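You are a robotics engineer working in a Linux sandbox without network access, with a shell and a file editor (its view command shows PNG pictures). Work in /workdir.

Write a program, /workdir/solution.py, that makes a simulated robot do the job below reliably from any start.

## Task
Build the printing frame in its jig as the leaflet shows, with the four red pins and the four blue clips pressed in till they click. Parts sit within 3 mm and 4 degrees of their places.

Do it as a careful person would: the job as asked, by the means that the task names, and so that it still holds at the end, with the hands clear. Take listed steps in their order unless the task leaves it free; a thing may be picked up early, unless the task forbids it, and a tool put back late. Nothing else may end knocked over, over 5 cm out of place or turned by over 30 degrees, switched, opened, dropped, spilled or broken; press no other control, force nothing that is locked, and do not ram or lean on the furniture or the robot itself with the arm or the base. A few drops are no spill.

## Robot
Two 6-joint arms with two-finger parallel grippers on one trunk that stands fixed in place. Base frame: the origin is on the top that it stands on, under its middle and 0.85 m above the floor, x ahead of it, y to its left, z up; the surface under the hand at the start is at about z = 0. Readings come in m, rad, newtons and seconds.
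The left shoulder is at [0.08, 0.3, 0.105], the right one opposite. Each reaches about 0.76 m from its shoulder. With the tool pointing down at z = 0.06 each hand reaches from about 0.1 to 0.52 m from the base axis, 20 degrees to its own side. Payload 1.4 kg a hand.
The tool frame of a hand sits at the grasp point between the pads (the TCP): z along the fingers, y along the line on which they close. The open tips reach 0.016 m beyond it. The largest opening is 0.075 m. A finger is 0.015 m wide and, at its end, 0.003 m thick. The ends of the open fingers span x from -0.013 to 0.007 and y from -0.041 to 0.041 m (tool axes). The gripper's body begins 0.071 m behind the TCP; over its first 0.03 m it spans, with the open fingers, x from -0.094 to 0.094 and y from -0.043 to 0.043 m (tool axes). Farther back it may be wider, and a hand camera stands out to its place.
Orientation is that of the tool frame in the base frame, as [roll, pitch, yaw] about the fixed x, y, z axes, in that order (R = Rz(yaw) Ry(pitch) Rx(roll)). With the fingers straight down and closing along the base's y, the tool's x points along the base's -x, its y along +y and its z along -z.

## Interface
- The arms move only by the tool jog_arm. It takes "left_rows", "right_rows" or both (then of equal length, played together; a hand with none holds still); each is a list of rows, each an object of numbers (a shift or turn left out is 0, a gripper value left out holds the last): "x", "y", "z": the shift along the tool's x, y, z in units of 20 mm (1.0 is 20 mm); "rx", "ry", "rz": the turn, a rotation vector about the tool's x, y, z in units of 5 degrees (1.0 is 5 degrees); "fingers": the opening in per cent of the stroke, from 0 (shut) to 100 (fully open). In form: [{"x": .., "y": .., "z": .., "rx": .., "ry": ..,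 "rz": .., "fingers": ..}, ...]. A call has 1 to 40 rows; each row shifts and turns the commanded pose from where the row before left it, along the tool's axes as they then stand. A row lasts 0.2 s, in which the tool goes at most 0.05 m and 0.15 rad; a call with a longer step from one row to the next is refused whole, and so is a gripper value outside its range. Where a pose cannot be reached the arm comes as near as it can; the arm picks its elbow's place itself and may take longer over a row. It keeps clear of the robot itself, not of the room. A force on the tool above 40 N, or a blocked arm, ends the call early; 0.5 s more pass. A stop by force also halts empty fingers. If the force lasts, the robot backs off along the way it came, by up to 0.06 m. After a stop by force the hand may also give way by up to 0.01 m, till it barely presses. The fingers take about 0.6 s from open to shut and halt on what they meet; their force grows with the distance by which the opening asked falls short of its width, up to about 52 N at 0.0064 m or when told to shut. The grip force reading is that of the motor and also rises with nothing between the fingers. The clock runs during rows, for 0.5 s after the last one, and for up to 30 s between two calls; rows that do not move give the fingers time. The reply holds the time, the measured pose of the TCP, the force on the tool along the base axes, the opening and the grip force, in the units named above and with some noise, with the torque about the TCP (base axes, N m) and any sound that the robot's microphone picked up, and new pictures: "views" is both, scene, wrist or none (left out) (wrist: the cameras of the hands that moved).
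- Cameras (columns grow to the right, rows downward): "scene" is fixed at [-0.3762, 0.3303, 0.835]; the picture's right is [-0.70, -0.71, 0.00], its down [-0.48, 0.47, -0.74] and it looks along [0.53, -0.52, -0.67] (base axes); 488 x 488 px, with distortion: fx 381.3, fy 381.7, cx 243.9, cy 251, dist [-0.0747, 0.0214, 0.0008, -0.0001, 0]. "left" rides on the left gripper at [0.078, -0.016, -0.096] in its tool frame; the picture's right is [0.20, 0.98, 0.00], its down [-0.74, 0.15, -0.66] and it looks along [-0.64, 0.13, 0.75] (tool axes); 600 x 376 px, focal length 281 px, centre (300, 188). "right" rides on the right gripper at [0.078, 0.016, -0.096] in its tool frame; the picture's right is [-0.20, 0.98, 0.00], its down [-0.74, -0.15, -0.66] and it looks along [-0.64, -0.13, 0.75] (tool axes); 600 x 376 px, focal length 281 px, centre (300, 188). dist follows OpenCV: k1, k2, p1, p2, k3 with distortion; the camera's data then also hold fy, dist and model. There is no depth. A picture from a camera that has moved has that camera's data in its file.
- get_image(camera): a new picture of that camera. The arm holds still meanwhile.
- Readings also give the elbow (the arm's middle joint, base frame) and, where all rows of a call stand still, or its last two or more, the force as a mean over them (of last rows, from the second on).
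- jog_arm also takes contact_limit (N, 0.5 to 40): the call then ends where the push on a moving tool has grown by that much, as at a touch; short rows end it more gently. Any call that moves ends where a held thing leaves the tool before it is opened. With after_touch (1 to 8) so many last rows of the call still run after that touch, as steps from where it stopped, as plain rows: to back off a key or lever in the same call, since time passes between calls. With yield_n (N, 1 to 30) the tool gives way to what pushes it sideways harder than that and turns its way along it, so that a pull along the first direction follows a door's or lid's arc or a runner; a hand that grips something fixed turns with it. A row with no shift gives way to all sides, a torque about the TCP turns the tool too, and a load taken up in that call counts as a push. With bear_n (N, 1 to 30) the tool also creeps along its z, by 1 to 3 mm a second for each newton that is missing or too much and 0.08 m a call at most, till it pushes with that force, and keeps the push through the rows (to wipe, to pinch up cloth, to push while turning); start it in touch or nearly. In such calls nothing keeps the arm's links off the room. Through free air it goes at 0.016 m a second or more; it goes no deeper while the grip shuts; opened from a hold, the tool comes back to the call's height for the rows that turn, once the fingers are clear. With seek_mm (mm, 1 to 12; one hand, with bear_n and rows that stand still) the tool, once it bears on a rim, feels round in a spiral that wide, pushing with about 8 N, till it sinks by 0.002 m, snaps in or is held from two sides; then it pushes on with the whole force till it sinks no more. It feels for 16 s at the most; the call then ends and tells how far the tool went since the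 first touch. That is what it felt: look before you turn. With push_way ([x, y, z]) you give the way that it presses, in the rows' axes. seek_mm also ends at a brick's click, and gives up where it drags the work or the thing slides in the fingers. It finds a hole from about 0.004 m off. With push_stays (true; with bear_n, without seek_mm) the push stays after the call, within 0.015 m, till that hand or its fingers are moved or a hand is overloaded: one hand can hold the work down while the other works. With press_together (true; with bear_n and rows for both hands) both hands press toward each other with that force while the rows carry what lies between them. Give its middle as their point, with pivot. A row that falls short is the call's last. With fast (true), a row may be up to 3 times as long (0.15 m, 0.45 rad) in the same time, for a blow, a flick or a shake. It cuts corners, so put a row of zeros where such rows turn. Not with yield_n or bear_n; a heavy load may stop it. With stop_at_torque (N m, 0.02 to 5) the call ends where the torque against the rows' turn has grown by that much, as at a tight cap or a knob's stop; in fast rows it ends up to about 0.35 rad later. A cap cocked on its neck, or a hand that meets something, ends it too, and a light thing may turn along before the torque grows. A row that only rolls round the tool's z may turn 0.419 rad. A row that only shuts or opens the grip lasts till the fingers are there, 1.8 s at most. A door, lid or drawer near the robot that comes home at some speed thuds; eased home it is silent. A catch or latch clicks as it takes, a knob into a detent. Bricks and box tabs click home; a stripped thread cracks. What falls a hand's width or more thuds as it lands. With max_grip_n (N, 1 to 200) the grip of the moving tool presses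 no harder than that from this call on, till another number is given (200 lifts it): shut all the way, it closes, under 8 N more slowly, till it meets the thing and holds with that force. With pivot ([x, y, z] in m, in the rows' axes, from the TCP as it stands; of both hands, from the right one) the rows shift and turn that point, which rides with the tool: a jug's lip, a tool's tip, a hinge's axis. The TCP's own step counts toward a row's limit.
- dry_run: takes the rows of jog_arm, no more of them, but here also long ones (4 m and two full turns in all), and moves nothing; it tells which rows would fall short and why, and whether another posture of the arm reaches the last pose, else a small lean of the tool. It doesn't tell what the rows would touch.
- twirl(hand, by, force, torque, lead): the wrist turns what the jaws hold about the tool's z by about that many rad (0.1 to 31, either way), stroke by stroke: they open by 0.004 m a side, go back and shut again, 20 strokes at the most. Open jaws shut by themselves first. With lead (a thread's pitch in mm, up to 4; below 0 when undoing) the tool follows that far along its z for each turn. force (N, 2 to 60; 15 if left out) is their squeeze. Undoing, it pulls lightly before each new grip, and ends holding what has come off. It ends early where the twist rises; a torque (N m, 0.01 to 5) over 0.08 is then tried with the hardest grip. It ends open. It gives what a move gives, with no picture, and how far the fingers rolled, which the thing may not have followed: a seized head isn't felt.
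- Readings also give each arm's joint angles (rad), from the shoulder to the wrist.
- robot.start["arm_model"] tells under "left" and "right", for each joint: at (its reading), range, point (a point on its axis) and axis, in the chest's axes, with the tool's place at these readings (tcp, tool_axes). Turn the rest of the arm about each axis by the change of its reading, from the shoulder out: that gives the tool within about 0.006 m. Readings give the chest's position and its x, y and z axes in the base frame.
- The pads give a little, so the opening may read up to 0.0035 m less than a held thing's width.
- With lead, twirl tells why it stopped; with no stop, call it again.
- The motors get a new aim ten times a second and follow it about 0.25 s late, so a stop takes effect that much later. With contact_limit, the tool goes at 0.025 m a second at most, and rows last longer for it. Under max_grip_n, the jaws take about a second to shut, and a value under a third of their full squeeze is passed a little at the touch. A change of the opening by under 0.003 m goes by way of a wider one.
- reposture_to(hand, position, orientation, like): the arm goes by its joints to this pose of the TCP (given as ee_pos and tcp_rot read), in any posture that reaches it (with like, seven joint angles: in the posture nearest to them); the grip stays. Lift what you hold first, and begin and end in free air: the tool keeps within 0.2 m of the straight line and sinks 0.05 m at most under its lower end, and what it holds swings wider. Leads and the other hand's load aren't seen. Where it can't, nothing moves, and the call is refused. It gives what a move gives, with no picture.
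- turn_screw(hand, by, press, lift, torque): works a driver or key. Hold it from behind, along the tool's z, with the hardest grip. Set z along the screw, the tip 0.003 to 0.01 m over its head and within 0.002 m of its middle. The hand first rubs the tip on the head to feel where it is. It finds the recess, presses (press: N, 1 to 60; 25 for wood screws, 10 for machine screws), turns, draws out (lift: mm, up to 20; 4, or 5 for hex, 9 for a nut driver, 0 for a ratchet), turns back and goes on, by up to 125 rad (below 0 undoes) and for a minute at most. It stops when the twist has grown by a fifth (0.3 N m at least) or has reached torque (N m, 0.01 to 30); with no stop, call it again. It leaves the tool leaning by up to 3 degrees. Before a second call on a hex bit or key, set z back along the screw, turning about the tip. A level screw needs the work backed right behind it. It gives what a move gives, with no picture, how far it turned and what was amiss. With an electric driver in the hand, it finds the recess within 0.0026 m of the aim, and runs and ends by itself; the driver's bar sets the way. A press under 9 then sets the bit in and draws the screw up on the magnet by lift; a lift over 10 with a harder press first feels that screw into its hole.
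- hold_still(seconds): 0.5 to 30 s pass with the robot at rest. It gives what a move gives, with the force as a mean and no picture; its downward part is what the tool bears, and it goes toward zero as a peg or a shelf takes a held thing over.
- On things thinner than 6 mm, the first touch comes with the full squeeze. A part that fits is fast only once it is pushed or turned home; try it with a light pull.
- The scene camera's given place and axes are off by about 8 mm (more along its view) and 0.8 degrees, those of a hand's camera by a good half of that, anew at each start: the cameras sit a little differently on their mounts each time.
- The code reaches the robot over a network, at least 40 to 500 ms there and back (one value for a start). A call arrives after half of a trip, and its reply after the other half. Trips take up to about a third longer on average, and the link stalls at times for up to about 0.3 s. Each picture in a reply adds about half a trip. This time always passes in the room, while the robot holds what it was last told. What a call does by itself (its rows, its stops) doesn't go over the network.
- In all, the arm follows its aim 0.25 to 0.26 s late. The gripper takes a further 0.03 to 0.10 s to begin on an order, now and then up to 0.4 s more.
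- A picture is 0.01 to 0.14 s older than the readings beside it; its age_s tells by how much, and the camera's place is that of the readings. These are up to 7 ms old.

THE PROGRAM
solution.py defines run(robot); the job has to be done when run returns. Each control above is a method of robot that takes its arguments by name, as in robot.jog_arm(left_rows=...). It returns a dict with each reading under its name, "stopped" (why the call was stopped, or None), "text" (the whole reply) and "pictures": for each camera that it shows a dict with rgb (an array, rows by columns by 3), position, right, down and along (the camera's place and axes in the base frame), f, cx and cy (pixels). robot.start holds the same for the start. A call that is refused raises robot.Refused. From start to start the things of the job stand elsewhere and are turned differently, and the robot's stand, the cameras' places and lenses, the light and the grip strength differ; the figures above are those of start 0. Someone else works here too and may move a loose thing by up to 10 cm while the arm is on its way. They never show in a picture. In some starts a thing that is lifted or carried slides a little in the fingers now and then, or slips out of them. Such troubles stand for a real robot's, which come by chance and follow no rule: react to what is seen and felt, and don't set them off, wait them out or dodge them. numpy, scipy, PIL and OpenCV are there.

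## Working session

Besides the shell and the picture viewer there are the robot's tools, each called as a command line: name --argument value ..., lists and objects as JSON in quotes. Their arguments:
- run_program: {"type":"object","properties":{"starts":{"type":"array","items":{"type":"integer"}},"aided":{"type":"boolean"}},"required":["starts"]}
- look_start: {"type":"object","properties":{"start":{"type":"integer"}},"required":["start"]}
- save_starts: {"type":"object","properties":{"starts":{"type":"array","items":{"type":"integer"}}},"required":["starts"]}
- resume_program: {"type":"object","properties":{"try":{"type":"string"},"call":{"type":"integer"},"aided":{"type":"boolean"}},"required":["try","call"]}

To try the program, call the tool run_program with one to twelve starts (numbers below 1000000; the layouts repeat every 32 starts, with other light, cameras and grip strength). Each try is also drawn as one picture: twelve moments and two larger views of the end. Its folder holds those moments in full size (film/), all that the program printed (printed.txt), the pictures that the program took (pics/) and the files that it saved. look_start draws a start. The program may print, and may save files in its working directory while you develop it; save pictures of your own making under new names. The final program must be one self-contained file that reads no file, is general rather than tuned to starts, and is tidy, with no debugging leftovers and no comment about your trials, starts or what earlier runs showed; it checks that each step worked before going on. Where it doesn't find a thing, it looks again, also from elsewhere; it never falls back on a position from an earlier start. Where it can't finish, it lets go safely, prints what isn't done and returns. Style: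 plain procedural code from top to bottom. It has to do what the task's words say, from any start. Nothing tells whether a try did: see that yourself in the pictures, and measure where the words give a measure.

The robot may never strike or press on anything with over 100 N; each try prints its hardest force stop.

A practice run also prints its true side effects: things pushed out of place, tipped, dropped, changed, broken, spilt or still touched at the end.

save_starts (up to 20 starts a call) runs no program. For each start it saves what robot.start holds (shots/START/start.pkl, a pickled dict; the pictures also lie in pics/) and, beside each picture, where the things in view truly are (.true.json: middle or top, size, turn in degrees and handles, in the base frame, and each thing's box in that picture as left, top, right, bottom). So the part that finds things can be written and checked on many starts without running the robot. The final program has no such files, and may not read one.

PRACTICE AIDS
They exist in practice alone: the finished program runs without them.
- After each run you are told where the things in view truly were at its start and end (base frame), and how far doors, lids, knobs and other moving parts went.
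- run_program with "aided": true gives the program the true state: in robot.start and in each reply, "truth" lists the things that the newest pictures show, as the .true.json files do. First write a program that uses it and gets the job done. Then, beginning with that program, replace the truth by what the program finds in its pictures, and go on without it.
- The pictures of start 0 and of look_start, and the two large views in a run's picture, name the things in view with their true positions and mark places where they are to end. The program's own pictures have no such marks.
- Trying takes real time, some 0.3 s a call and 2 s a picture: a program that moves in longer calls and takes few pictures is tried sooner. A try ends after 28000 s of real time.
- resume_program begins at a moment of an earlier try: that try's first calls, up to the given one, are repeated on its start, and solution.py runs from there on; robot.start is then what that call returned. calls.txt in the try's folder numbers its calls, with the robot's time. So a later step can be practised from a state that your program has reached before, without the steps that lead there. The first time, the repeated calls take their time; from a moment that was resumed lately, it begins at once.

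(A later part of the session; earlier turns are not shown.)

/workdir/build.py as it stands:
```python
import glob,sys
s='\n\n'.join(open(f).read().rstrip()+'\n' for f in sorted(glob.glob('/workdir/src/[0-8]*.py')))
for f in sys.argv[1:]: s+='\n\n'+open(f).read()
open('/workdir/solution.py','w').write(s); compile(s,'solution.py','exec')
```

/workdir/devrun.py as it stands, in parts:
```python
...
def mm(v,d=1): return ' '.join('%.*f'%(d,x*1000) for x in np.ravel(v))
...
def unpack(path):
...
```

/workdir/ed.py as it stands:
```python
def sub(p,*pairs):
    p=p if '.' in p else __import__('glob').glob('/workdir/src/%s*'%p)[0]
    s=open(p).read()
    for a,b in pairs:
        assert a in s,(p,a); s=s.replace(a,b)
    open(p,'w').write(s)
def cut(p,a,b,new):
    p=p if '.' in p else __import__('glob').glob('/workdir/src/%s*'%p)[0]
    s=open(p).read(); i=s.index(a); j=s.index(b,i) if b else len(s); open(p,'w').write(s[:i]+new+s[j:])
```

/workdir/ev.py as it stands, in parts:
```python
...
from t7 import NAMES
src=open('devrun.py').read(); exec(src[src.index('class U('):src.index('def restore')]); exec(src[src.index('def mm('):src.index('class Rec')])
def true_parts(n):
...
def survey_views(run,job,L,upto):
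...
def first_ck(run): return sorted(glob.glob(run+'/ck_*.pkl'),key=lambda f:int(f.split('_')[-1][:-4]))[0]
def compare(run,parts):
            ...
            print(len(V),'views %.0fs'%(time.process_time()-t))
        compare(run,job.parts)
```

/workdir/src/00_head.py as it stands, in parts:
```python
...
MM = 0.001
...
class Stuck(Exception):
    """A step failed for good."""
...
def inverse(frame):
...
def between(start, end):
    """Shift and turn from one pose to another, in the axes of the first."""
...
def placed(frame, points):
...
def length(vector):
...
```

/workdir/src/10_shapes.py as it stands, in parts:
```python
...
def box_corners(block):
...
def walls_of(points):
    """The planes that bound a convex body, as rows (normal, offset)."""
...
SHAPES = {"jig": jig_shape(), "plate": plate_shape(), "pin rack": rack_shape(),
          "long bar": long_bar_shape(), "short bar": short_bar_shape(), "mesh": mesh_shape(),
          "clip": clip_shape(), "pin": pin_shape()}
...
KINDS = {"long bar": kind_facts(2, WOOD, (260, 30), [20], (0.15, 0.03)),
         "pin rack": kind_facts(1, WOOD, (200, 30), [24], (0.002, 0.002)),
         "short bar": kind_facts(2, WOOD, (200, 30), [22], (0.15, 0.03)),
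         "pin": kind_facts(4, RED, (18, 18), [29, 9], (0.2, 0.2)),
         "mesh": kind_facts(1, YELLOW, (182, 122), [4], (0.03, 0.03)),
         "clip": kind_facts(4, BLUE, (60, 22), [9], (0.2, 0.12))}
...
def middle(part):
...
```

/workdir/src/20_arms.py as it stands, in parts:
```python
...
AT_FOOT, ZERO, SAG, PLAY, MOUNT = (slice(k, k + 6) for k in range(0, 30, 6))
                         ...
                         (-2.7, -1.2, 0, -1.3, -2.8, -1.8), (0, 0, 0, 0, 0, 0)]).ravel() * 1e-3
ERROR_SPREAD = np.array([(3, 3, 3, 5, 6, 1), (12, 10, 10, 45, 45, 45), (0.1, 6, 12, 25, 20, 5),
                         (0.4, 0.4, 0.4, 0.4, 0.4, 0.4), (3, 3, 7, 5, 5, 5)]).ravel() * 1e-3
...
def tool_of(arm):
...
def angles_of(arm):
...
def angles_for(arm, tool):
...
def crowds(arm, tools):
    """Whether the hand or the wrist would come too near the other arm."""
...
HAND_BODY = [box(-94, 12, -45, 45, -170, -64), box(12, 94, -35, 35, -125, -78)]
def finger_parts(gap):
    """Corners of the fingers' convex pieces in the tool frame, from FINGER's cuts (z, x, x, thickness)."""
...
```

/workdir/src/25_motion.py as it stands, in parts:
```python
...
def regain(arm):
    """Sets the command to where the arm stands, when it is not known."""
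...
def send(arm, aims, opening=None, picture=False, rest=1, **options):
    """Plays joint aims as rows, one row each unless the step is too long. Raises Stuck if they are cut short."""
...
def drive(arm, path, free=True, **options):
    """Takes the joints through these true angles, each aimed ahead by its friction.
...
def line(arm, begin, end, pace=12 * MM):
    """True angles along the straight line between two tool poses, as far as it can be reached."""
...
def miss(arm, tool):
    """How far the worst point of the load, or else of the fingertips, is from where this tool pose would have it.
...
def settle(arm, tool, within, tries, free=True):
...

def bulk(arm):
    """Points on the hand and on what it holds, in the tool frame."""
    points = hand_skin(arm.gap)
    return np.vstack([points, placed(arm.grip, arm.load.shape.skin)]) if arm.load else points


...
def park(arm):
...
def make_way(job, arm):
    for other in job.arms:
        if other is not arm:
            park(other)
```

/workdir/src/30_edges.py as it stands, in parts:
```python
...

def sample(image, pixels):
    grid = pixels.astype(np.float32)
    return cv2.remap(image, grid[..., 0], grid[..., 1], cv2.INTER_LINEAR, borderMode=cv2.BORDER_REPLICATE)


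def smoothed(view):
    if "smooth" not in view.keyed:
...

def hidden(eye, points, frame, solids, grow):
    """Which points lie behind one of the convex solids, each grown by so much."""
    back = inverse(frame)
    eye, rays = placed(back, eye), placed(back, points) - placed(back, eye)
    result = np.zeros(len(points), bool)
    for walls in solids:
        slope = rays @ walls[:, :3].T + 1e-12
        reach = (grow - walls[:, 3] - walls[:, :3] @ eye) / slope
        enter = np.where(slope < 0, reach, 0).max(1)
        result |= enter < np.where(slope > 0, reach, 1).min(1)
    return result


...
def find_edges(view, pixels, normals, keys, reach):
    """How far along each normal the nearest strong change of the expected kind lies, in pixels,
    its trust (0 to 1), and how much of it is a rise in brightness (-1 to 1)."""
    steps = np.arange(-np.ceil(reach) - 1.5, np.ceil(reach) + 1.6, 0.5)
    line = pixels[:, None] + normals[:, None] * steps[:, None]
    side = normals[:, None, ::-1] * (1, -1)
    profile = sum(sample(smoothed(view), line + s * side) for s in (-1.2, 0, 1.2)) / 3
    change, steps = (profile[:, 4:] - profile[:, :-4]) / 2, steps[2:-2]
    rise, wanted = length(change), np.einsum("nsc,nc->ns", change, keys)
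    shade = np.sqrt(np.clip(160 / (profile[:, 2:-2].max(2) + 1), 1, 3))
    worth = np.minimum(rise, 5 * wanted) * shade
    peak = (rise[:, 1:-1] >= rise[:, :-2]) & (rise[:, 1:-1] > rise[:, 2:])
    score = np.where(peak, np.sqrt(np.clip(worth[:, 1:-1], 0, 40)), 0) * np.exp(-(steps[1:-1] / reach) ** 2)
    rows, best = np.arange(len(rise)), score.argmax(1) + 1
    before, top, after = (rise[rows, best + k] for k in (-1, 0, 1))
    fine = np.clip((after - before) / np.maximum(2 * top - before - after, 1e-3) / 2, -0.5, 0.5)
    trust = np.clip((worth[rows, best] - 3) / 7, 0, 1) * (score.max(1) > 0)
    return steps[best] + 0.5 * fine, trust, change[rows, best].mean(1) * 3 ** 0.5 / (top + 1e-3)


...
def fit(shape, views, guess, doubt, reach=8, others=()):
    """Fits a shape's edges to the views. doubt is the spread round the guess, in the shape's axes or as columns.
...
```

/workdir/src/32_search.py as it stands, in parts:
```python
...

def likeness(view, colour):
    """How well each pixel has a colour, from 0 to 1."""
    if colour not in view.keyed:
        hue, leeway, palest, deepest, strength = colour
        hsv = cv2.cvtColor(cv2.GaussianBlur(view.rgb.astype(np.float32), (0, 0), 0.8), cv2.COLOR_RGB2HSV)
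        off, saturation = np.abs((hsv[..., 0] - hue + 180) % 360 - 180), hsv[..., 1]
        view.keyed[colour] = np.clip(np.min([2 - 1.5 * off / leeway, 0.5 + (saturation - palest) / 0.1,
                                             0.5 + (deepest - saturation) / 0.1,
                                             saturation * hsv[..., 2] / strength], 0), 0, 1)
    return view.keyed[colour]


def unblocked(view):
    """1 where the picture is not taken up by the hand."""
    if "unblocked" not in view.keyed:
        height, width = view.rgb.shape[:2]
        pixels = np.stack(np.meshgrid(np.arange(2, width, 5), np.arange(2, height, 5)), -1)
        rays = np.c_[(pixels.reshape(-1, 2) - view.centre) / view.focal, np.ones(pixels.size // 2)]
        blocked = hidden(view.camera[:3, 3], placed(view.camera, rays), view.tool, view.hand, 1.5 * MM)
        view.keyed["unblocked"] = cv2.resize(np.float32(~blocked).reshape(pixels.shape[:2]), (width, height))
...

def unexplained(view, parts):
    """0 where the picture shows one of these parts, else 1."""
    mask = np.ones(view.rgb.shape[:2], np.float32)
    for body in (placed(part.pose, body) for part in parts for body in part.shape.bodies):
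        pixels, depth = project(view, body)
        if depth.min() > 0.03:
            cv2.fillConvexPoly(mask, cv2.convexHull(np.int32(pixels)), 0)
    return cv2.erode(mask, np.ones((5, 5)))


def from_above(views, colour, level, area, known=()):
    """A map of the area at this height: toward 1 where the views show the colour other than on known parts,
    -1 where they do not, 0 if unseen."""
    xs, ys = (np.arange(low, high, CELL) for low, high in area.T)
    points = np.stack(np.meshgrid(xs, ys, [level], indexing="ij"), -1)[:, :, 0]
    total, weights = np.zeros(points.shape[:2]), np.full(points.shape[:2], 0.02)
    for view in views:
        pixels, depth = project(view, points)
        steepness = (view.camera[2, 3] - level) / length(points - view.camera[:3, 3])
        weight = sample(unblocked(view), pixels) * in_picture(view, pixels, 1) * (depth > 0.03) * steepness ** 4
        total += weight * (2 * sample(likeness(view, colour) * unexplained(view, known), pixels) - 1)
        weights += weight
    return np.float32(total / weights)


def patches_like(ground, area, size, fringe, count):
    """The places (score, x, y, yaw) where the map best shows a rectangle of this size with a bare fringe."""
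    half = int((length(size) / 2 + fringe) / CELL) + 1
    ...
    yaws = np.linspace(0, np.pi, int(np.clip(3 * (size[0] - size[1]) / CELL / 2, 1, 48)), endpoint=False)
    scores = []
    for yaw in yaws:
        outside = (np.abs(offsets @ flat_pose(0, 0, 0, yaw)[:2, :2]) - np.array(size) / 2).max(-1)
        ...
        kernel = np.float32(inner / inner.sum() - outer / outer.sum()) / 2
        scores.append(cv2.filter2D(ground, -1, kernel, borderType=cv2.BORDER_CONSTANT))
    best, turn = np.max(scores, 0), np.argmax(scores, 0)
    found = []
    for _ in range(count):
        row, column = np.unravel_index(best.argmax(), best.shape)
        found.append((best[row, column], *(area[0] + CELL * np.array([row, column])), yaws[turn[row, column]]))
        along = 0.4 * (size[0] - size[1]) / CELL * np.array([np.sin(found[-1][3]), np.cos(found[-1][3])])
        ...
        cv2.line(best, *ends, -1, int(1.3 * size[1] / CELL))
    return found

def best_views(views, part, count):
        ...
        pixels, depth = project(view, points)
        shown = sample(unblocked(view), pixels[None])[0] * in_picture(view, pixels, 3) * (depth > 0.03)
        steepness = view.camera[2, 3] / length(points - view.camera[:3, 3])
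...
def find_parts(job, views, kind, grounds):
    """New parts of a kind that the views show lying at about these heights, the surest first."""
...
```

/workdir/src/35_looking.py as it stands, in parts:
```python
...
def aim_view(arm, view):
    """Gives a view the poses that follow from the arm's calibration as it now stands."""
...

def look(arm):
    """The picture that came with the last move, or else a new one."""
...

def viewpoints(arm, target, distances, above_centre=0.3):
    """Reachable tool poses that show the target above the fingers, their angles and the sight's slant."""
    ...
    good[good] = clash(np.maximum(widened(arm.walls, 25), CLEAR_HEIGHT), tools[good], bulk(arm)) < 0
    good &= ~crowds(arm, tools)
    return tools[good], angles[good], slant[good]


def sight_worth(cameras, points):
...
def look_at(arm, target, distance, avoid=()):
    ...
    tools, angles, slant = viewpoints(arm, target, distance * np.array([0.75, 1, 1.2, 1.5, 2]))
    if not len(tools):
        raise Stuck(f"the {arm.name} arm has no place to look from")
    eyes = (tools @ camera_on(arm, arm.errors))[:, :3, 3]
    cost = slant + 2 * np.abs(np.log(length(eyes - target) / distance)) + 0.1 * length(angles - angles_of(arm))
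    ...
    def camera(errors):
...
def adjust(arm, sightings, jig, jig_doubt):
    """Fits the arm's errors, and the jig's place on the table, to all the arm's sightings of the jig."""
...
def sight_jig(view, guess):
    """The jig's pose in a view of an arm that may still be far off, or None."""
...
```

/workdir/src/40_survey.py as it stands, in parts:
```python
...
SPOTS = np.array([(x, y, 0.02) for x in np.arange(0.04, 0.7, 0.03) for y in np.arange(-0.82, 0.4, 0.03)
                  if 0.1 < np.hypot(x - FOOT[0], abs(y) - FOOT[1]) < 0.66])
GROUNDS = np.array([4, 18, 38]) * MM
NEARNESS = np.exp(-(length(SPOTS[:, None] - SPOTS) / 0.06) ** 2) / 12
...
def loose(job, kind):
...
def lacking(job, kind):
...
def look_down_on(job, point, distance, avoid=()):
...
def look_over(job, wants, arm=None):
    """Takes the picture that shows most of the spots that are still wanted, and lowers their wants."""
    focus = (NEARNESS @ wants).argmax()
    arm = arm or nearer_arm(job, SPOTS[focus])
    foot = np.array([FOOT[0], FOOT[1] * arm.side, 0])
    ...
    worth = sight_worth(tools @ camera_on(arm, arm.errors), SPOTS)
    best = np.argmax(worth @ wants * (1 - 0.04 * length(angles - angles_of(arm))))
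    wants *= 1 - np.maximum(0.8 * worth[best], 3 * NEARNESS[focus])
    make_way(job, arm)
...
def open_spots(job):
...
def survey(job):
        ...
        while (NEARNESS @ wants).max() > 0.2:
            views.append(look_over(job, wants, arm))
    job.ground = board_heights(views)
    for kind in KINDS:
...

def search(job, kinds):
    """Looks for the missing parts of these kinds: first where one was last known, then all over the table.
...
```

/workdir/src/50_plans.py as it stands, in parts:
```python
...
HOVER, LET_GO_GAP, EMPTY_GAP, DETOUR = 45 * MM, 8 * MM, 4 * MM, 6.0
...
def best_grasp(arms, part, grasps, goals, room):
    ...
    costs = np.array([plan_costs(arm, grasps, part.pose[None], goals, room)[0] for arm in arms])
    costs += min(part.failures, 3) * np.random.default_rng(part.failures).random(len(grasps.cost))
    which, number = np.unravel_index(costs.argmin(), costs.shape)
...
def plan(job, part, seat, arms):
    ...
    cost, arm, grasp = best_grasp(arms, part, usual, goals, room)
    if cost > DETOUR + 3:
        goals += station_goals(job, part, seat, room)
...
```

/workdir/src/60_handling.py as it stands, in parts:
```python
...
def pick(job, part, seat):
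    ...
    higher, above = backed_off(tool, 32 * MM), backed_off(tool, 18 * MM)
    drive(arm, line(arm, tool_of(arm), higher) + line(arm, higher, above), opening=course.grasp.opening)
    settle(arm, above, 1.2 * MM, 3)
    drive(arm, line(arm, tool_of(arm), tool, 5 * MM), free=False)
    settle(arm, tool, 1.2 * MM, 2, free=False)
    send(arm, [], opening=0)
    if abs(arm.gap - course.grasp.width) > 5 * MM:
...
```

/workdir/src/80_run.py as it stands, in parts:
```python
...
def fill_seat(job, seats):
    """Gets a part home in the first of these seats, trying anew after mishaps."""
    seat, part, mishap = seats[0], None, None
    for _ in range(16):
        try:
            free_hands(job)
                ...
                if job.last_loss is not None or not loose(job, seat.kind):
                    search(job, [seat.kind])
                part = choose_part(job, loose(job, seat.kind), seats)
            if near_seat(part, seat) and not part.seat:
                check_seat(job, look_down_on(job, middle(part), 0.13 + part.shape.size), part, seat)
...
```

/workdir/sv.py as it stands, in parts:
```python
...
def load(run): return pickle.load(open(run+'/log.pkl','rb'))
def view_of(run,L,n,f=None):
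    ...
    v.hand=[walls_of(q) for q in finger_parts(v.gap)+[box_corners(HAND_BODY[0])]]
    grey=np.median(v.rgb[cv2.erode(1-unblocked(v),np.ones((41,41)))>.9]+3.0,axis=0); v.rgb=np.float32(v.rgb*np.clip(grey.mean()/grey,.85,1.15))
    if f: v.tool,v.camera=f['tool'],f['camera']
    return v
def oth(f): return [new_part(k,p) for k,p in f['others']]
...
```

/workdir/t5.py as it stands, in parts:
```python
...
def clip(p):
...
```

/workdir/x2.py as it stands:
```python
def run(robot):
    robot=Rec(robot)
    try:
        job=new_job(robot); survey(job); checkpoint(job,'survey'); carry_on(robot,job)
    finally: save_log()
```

```bash
cd /workdir; export OMP_NUM_THREADS=1; python3 - <<'E'
from ed import *
cut('30','def sample','def hidden','''def sample(image, pixels):
    grid = pixels.astype(np.float32)
    return np.float32(cv2.remap(image, grid[..., 0], grid[..., 1], cv2.INTER_LINEAR, borderMode=cv2.BORDER_REPLICATE))


''')
sub('30',('sample(smoothed(view), line','sample(view.rgb, line'))
cut('32','def likeness','def unexplained','''def likeness(view, colour):
    """How well each pixel has a colour, from 0 to 1."""
    hue, leeway, palest, deepest, strength = colour
    hsv = cv2.cvtColor(cv2.GaussianBlur(np.float32(view.rgb), (0, 0), 0.55), cv2.COLOR_RGB2HSV)
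    off, saturation = np.abs((hsv[..., 0] - hue + 180) % 360 - 180), hsv[..., 1]
    return np.clip(np.min([2 - 1.5 * off / leeway, 0.5 + (saturation - palest) / 0.1,
                           0.5 + (deepest - saturation) / 0.1, saturation * hsv[..., 2] / strength], 0), 0, 1)


def unblocked(view):
    """1 where the picture is not taken up by the hand."""
    height, width = view.rgb.shape[:2]
    pixels = np.stack(np.meshgrid(np.arange(2, width, 5), np.arange(2, height, 5)), -1)
    rays = np.c_[(pixels.reshape(-1, 2) - view.centre) / view.focal, np.ones(pixels.size // 2)]
    blocked = hidden(view.camera[:3, 3], placed(view.camera, rays), view.tool, view.hand, 1.5 * MM)
    return cv2.resize(np.uint8(~blocked).reshape(pixels.shape[:2]), (width, height))


''')
sub('32',('sample(unblocked(view), pixels)','sample(view.unblocked, pixels)'),('sample(unblocked(view), pixels[None])','sample(view.unblocked, pixels[None])'))
cut('35','def look(arm)','def viewpoints','''def developed(view):
    """Marks where a view shows the hand, and smooths the picture and takes out its colour cast, as the hand is grey."""
    view.unblocked = unblocked(view)
    grey = np.median(view.rgb[cv2.erode(1 - view.unblocked, np.ones((41, 41))) > 0] + 3.0, axis=0)
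    view.rgb = cv2.convertScaleAbs(cv2.GaussianBlur(view.rgb * np.clip(grey.mean() / grey, 0.85, 1.15), (0, 0), 0.6))
    return view


def look(arm):
    """The picture that came with the last move, or else a new one."""
    if arm.picture is None:
        send(arm, [], picture=True)
    picture, arm.picture = arm.picture, None
    hand = [walls_of(points) for points in finger_parts(arm.gap) + [box_corners(HAND_BODY[0])]]
    return developed(aim_view(arm, SimpleNamespace(
        rgb=picture["rgb"], focal=picture["f"], centre=np.array([picture["cx"], picture["cy"]]) - 0.5,
        side=arm.side, readings=arm.readings, way=arm.way, hand=hand)))


''')
sub('sv.py',("    grey=np.median(v.rgb[cv2.erode(1-unblocked(v),np.ones((41,41)))>.9]+3.0,axis=0); v.rgb=np.float32(v.rgb*np.clip(grey.mean()/grey,.85,1.15))\n","    developed(v)\n"))
sub('20',('ERROR_SPREAD = np.array([(3, 3, 3, 5, 6, 1)','ERROR_SPREAD = np.array([(14, 14, 3, 5, 6, 1)'))
sub('ev.py',("        compare(run,job.parts)","        compare(run,job.parts); print('MB',__import__('resource').getrusage(0).ru_maxrss//1024)"))
E
python3 ev.py redo runs/024_start13 runs/023_start0 runs/023_start3
cat > t20.py <<'E'
from sv import *
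run='runs/024_start13'; L=load(run); D=[]
for e in [e for e in L if e[0]=='fit' and e[1]<250][::3]:
    f=e[3]; v=view_of(run,L,e[1],f)
    if f['q']>.6:
        s=fit(SHAPES[f['kind']],[v],f['pose'],f['doubt'],4,oth(f)); D.append((f['kind'],(between(f['pose'],s.pose)*1e3).round(2),round(f['q'],2),round(s.quality,2)))
for d in D: print(*d)
E
python3 t20.py
```

```text
43 views 22s
024_start13
   off
   18 -6 -2
   OFF pin [0.245 0.219] e -2 8 -2 yaw 0 tilt 50/53
   MISS pin [0.233 0.113] t0
MB 318
38 views 26s
023_start0
   off
   12 2 -1
MB 345
42 views 23s
023_start3
   off
   -7 -6 -1
   OFF mesh [0.427 0.145] e 6 -1 0 yaw 0 tilt 0/0
   OFF pin [0.219 0.219] e 8 4 1 yaw 0 tilt 91/91
   OFF pin [0.531 0.129] e 7 -2 -0 yaw 0 tilt 0/0
   OFF pin [0.178 0.258] e 8 3 2 yaw 0 tilt 179/180
MB 357
long bar [ 0.25 -0.16  0.59 -3.87 -3.19 -0.56] 0.82 0.8
jig [-0.09  0.11  0.04 -0.82 -0.82  0.36] 0.96 0.96
long bar [-0.01  0.02 -0.01  0.92  0.08  0.05] 0.68 0.68
long bar [-0.02  0.   -0.05 -0.19  0.25  0.03] 0.68 0.69
long bar [-0.15  0.04 -0.29  1.03  1.69  0.18] 0.92 0.92
jig [ 0.05 -0.01 -0.03 -0.21 -0.5   0.43] 0.65 0.65
long bar [-0.02  0.02 -0.02  0.89  0.04  0.04] 0.68 0.69
long bar [-0.19  0.05 -0.35  0.88  1.96  0.27] 0.87 0.88
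short bar [-0.    0.01  0.01  0.29 -0.08  0.06] 0.88 0.88
short bar [ 0.07 -0.   -0.11  0.4  -0.47 -0.16] 0.9 0.9
jig [-0.    0.01 -0.08 -0.71  0.6   0.39] 0.97 0.96
short bar [ 0.01 -0.01 -0.06  0.02  0.11 -0.16] 0.93 0.98
short bar [-0.01 -0.01  0.   -0.4   0.11 -0.01] 0.87 0.87
jig [ 0.09 -0.07 -0.04 -1.07 -1.05  0.31] 1.0 1.0
jig [ 0.04 -0.01 -0.02  0.23 -0.48  0.16] 0.98 0.98
pin [ 0.03  0.03  0.11  2.69 -4.74 -1.58] 1.0 1.0
jig [ 0.02 -0.16 -0.13 -0.13 -0.56 -0.36] 1.0 1.0
jig [-0.03 -0.09 -0.1  -0.51 -0.39 -0.07] 1.0 1.0
jig [-0.01 -0.11 -0.08  0.23 -0.22 -0.2 ] 1.0 1.0
pin [ 0.03 -0.03  0.11  1.07 -6.21 -0.11] 1.0 1.0
short bar [ 0.05  0.   -0.04  0.06 -0.13  0.39] 0.98 0.97
short bar [ 0.02 -0.   -0.03  0.04 -0.01  0.03] 0.98 0.98
short bar [-0.01 -0.01  0.    0.03 -0.01 -0.36] 0.91 0.91
jig [-0.03 -0.02  0.   -0.44  0.1  -0.03] 1.0 1.0
pin [-0.09  0.23  0.3   2.44  1.2  -0.82] 1.0 1.0
pin [-0.13  0.13  0.6  -1.56 -4.77 -0.17] 1.0 1.0
pin [-0.11  0.28  0.17  9.82  0.32 -0.48] 0.93 1.0
pin [-0.19  0.03  0.19  0.43  1.04  0.01] 0.88 1.0
jig [ 0.07  0.07 -0.08 -0.03  0.17 -0.81] 0.65 0.65
```

```bash
cd /workdir; export OMP_NUM_THREADS=1; cat > t21.py <<'E'
from ev import *
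import re
for run in sys.argv[1:]:
    ck=first_ck(run); job,_=unpack(ck); L=load(run)
    ns=[int(l.split()[3]) for l in open(run+'/trace.txt') if '  jig' in l and 'None' not in l][1:]
    S={0:[],1:[]}
    for n in ns:
        v=view_of(run,L,n); k=int(v.name=='left'); aim_view(job.arms[k],v); s=sight_jig(v,job.jig.pose)
        if s: S[k].append((v,inverse(v.camera)@s.pose,s.information))
    for k,arm in enumerate(job.arms):
        old=arm.errors.copy()
        for _ in range(2): adjust(arm,S[k],job.jig,np.array([.05,.05,.2])*(k==0))
        r=np.array([between(inverse(aim_view(arm,v).camera)@job.jig.pose,s) for v,s,i in S[k]])
        print(arm.name,len(S[k]),*[mm(old[s],0)+' /' for s in(AT_FOOT,ZERO,MOUNT)],'\n   ->',*[mm(arm.errors[s],0)+' /' for s in(AT_FOOT,ZERO,MOUNT)],'res',mm(r.std(0)))
    V=survey_views(run,job,L,int(ck.split('_')[-1][:-4])); job.parts=[]
    for kind in KINDS: job.parts+=find_parts(job,V,kind,[4*MM])[:lacking(job,kind)]
    compare(run,job.parts)
E
python3 t21.py runs/024_start13 runs/023_start3 runs/023_start2; cat t16.py
```

```text
right 8 0 -0 2 8 -11 -0 / -1 2 -2 -80 -15 -16 / -4 -3 -7 2 4 5 / 
   -> -0 0 2 8 -11 -0 / -1 2 -2 -80 -15 -16 / -4 -3 -7 2 4 5 / res 0.9 0.4 0.2 1.3 2.8 2.6
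left 8 20 0 0 2 -8 0 / 28 5 -2 17 -48 -17 / -1 6 2 3 -4 -3 / 
   -> 26 2 -0 3 -15 0 / 17 5 1 19 -51 -30 / -1 6 2 1 -6 -5 / res 0.1 0.2 0.3 2.2 1.6 1.0
024_start13
   off
   19 -6 -1
   OFF pin [0.245 0.219] e 2 5 1 yaw 0 tilt 50/53
   MISS pin [0.233 0.113] t0
right 8 -0 0 -1 0 -16 -0 / -0 4 1 18 -45 11 / 3 -1 9 -5 2 0 / 
   -> -0 0 -1 -0 -16 0 / 0 4 1 18 -45 11 / 3 -1 9 -5 2 0 / res 0.4 0.2 0.2 2.2 1.9 0.8
left 8 -9 -4 1 1 -17 -0 / -12 2 0 -52 2 36 / 2 4 -1 -4 -1 -1 / 
   -> -12 -4 2 -2 -13 -0 / -8 4 -0 -56 6 41 / 1 4 -1 -3 -0 -0 / res 0.5 0.3 0.3 1.6 1.4 1.0
023_start3
   off
   -7 -6 -1
   OFF mesh [0.427 0.145] e 5 0 -1 yaw 0 tilt 0/0
   OFF pin [0.219 0.219] e 7 3 0 yaw 0 tilt 91/91
   OFF pin [0.531 0.129] e 5 -1 -1 yaw 0 tilt 0/0
   OFF pin [0.178 0.258] e 6 3 2 yaw 0 tilt 179/180
right 8 -0 -0 -0 -4 -16 0 / 0 4 -1 -31 13 27 / 3 2 15 -1 4 3 / 
   -> -0 0 -0 -4 -16 0 / 0 4 -1 -31 13 27 / 3 2 15 -1 4 3 / res 0.5 0.3 0.2 1.6 1.6 1.4
left 8 -5 6 0 3 -18 0 / 10 6 -1 -43 -32 -15 / -2 -3 -1 -1 3 3 / 
   -> -6 6 1 4 -17 0 / 11 7 -3 -45 -32 -14 / -2 -3 -0 -1 3 3 / res 0.3 0.3 0.3 2.5 1.3 0.8
023_start2
   off
   8 3 -0
# why a part is missed: python3 t16.py run kind x y
from ev import *
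run=glob.glob('runs/*'+sys.argv[1])[0]; kind=sys.argv[2]; xy=np.array([float(sys.argv[3]),float(sys.argv[4])])
ck=first_ck(run); job,_=unpack(ck); L=load(run); V=survey_views(run,job,L,int(ck.split('_')[-1][:-4])); job.parts=[]
for k in KINDS:
    if k==kind: break
    job.parts+=find_parts(job,V,k,[4*MM])[:lacking(job,k)]
facts=KINDS[kind]; others=[job.jig,*job.parts]; ims=[]
for level in facts.levels:
    col=from_above(V,facts.colour,4*MM+level,WORK_AREA,[p for p in job.parts if KINDS[p.kind].colour==facts.colour]); pass
    for s,x,y,yaw in patches_like(col,WORK_AREA,facts.patch,6*MM,2*facts.count+4):
        print('%.2f %.3f %.3f %.0f'%(s,x,y,yaw/DEG))
        if length(xy-(x,y))<.05:
            G=ways_to_lie(kind,x,y,yaw,4*MM); W=best_views(V,new_part(kind,G[0]),4)
            seen=best_fit(kind,W,G,facts.doubt,9,others); print('   ->',seen.quality,seen.hits,middle(new_part(kind,seen.pose)),yaw_of(seen.pose)/DEG,tilt_of(seen.pose)/DEG,[v.n for v in W])
            for v in W:
                s1=best_fit(kind,[v],G,facts.doubt,9,others); print('      ',v.n,v.name,'%.2f'%s1.quality,int(s1.hits),middle(new_part(kind,s1.pose)),yaw_of(s1.pose)/DEG)
                ims.append(draw(v,[(SHAPES[kind],seen.pose)],others,2))
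sheet(ims)
```

```bash
cd /workdir; export OMP_NUM_THREADS=1; python3 t16.py 024_start13 pin 0.251 0.111
```

```text
0.74 0.190 0.022 0
0.69 0.268 0.070 0
   -> 0.7465394964063945 79.0 [0.2674 0.0701 0.0159] -0.45297408581726933 2.3662894153668512 [61, 39, 60, 41]
       61 left 0.89 25 [0.2642 0.0701 0.0187] -0.04098549766687797
       39 left 0.82 27 [0.2675 0.07   0.0185] -0.213321972909699
       60 left 1.00 21 [0.2645 0.0663 0.0204] -0.2833679812783268
       41 left 0.96 22 [0.2681 0.0687 0.0195] -0.06480585967196825
0.68 0.253 0.110 0
   -> 0.5870002762094612 55.463239138915405 [0.2499 0.112  0.0214] -0.20763788609966322 2.4676459803397983 [61, 60, 56, 51]
       61 left 0.78 19 [0.2545 0.113  0.021 ] -0.029166835722763233
       60 left 1.00 19 [0.2493 0.1091 0.0209] -0.1077879153315916
       56 left 0.81 23 [0.2428 0.114  0.0194] 98.39981355777527
       51 left 0.94 15 [0.248  0.1065 0.0215] -0.40769981693677876
0.49 0.273 0.223 0
0.27 0.742 0.275 0
0.25 0.005 0.352 0
0.24 0.625 -0.758 0
0.24 0.742 0.290 0
0.21 0.605 -0.788 0
0.21 0.752 0.247 0
0.21 0.745 0.263 0
0.21 0.593 -0.765 0
0.80 0.268 0.220 0
0.50 0.250 0.112 0
   -> 0.6283687091748952 63.52608098509128 [0.2484 0.1109 0.0173] -0.10536840722718673 4.423881680009398 [61, 60, 51, 56]
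       61 left 0.73 19 [0.2542 0.1131 0.0212] 0.08314277587941958
       60 left 0.95 19 [0.2496 0.1117 0.0177] -0.14420786329037533
       51 left 0.81 14 [0.2481 0.1112 0.0206] 0.051866039692502225
       56 left 0.86 24 [0.2437 0.1111 0.0185] 125.83345505217021
0.48 0.268 0.070 0
   -> 0.7465394964063945 79.0 [0.2674 0.0701 0.0159] -0.45297408581726933 2.3662894153668512 [61, 39, 60, 41]
       61 left 0.89 25 [0.2642 0.0701 0.0187] -0.04098549766687797
       39 left 0.82 27 [0.2675 0.07   0.0185] -0.213321972909699
       60 left 1.00 21 [0.2645 0.0663 0.0204] -0.2833679812783268
       41 left 0.96 22 [0.2681 0.0687 0.0195] -0.06480585967196825
0.47 0.185 0.027 0
0.25 0.100 -0.445 0
0.24 0.210 0.307 0
0.23 -0.010 0.362 0
0.22 0.188 0.015 0
0.21 0.270 0.082 0
   -> 0.46544023243281357 44.53912975465822 [0.2667 0.0759 0.0173] 0.09583161897586374 1.5298771692498114 [61, 39, 60, 56]
       61 left 0.29 6 [0.2697 0.0822 0.0204] -0.057237672644389184
       39 left 0.31 11 [0.2665 0.0786 0.0206] -0.11317022493738103
       60 left 0.40 13 [0.2648 0.0949 0.0129] -3.3212755375464824
       56 left 1.00 34 [0.2679 0.0775 0.02  ] 0.08369653138166232
0.21 0.627 -0.785 0
0.19 0.255 0.223 0
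0.19 0.632 -0.773 0
```

View /workdir/v/a.png

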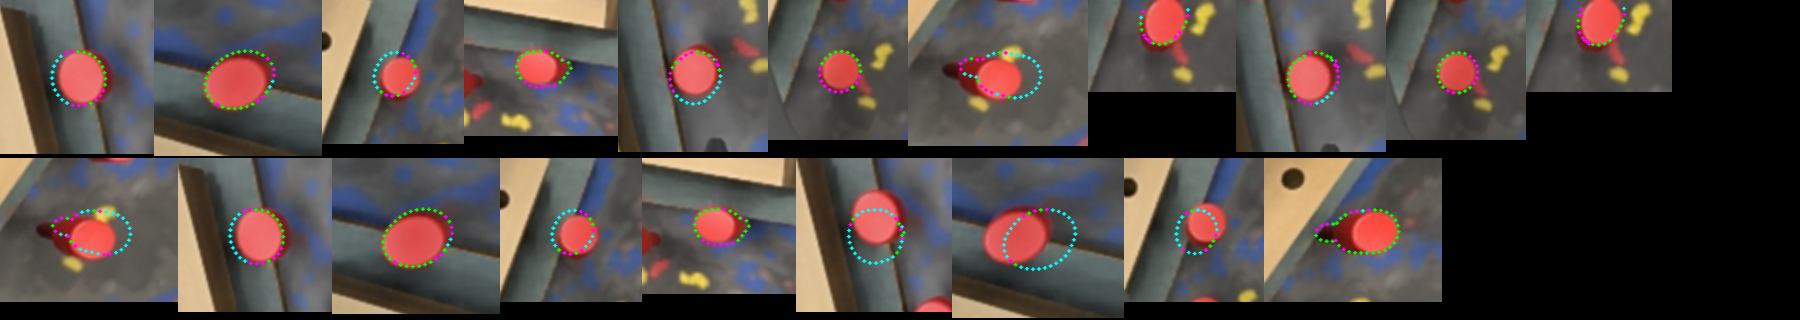

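```bash
cd /workdir; export OMP_NUM_THREADS=1; python3 - <<'E'
from ed import *
sub('25',('''    for other in job.arms:
        if other is not arm:
            park(other)''','''    """Parks the other arm. A stop of one arm also resets the command of the parked one."""
    for other in job.arms:
        if other is not arm:
            park(other)
    if arm.parked:
        regain(arm)'''))
sub('25',('''def bulk(arm):''','''def reach(arm, tool, path, leeway, free=True, **options):
    """Follows a path to a tool pose and makes sure that the hand has got there."""
    drive(arm, path, free, **options)
    settle(arm, tool, 1.2 * MM, 3, free)
    if miss(arm, tool) > leeway:
        raise Stuck(f"something is in the way of the {arm.name} hand")


def bulk(arm):'''))
sub('25',('def reach(arm','def arrive(arm'))
sub('60',('''    drive(arm, line(arm, tool_of(arm), higher) + line(arm, higher, above), opening=course.grasp.opening)
    settle(arm, above, 1.2 * MM, 3)
    drive(arm, line(arm, tool_of(arm), tool, 5 * MM), free=False)
    settle(arm, tool, 1.2 * MM, 2, free=False)
''','''    arrive(arm, above, line(arm, tool_of(arm), higher) + line(arm, higher, above), 4 * MM, opening=course.grasp.opening)
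    arrive(arm, tool, line(arm, tool_of(arm), tool, 5 * MM), 3.5 * MM, free=False)
'''))
sub('50',('''    costs += min(part.failures, 3) * np.random''','''    costs += [0.3 * length(np.nan_to_num(angles_for(arm, part.pose @ grasps.pose) - angles_of(arm))) for arm in arms]
    costs += min(part.failures, 3) * np.random'''),('if cost > DETOUR + 3:','if cost > DETOUR + 4:'))
sub('32',('''    scores = []
    for yaw in yaws:''','''    best, turn = np.full(ground.shape, -1, np.float32), np.zeros(ground.shape)
    for yaw in yaws:'''),('''        scores.append(cv2.filter2D(ground, -1, kernel, borderType=cv2.BORDER_CONSTANT))
    best, turn = np.max(scores, 0), np.argmax(scores, 0)
''','''        score = cv2.filter2D(ground, -1, kernel, borderType=cv2.BORDER_CONSTANT)
        best, turn = np.maximum(best, score), np.where(score > best, yaw, turn)
'''),('yaws[turn[row, column]]','turn[row, column]'))
cut('40','def search(job, kinds)',None,'''def confirm(job, view, hint):
    """Takes up a part that one picture seems to show, if another from elsewhere bears it out."""
    pair = [view, look_down_on(job, middle(hint), 0.14 + hint.shape.size, [view])]
    job.parts += [part for part in find_parts(job, pair, hint.kind, GROUNDS)
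                  if length(middle(part) - middle(hint)) < 0.05][:min(1, lacking(job, hint.kind))]


def search(job, kinds):
    """Looks for the missing parts of these kinds: first where one was last known, then all over the table."""
    wants = open_spots(job)
    if job.last_loss is not None:
        wants *= 1 + 8 * np.exp(-(length(SPOTS[:, :2] - job.last_loss) / 0.14) ** 2)
    while any(lacking(job, kind) for kind in kinds) and (NEARNESS @ wants).max() > 0.08:
        view = look_over(job, wants)
        for kind in (kind for kind in kinds if lacking(job, kind)):
            for hint in find_parts(job, [view], kind, GROUNDS)[:lacking(job, kind)]:
                with contextlib.suppress(Stuck):
                    confirm(job, view, hint)
    job.last_loss = None
''')
sub('80',('''    seat, part, mishap = seats[0], None, None
    for _ in range(16):
''','''    seat, part, mishap, vain_searches = seats[0], None, None, 0
    for _ in range(16):
        if vain_searches == 2:
            break
'''),('''                    search(job, [seat.kind])
''','''                    search(job, [seat.kind])
                    vain_searches += not loose(job, seat.kind)
'''))
sub('devrun.py',('cap=14','cap=10'))
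E
python3 build.py devrun.py x2.py; python3 t7.py 13 5 | cut -c1-200;  python3 ev.py redo runs/023_start0
```

```text
13 5s | r2 r1 | r1 r1 | r1 r2 l4t33 l1 | l2t10 | r4t18 r2t3 r10t26k22 r4t19
5 2s | r1 r1 | r1 r1 | r6t28 r1 l2t10 l6t3 | l2t10 | r4t20 r1 r7t28 r4t20
38 views 30s
023_start0
   off
   12 2 -1
MB 229
```

```bash
cd /workdir; export OMP_NUM_THREADS=1; python3 - <<'E'
from ed import *
sub('35',('''    good &= ~crowds(arm, tools)
''','''    good &= ~crowds(arm, tools)
    if not good.any():
        raise Stuck(f"the {arm.name} arm has no place to look from")
'''),('''    if not len(tools):
        raise Stuck(f"the {arm.name} arm has no place to look from")
''',''))
sub('40',('''    focus = (NEARNESS @ wants).argmax()
''','''    focus, wanted = (NEARNESS @ wants).argmax(), wants.copy()
    wants *= 1 - 3 * NEARNESS[focus]
'''),('np.argmax(worth @ wants *','np.argmax(worth @ wanted *'),('wants *= 1 - np.maximum(0.8 * worth[best], 3 * NEARNESS[focus])','np.minimum(wants, wanted * (1 - 0.8 * worth[best]), out=wants)'),
('''            views.append(look_over(job, wants, arm))
''','''            with contextlib.suppress(Stuck):
                views.append(look_over(job, wants, arm))
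'''),('''        view = look_over(job, wants)
        for kind in (kind for kind in kinds if lacking(job, kind)):
            for hint in find_parts(job, [view], kind, GROUNDS)[:lacking(job, kind)]:
                with contextlib.suppress(Stuck):
                    confirm(job, view, hint)
''','''        with contextlib.suppress(Stuck):
            view = look_over(job, wants)
            for kind in (kind for kind in kinds if lacking(job, kind)):
                for hint in find_parts(job, [view], kind, GROUNDS)[:lacking(job, kind)]:
                    confirm(job, view, hint)
'''))
E
python3 build.py devrun.py x2.py
rm -rf runs/00[0-9]_* runs/01[0-9]_*/pics; (while true; do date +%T; free -m | sed -n 2p; sleep 60; done > mem.txt 2>&1 &) ; sleep 1
```

```text
(no output)
```

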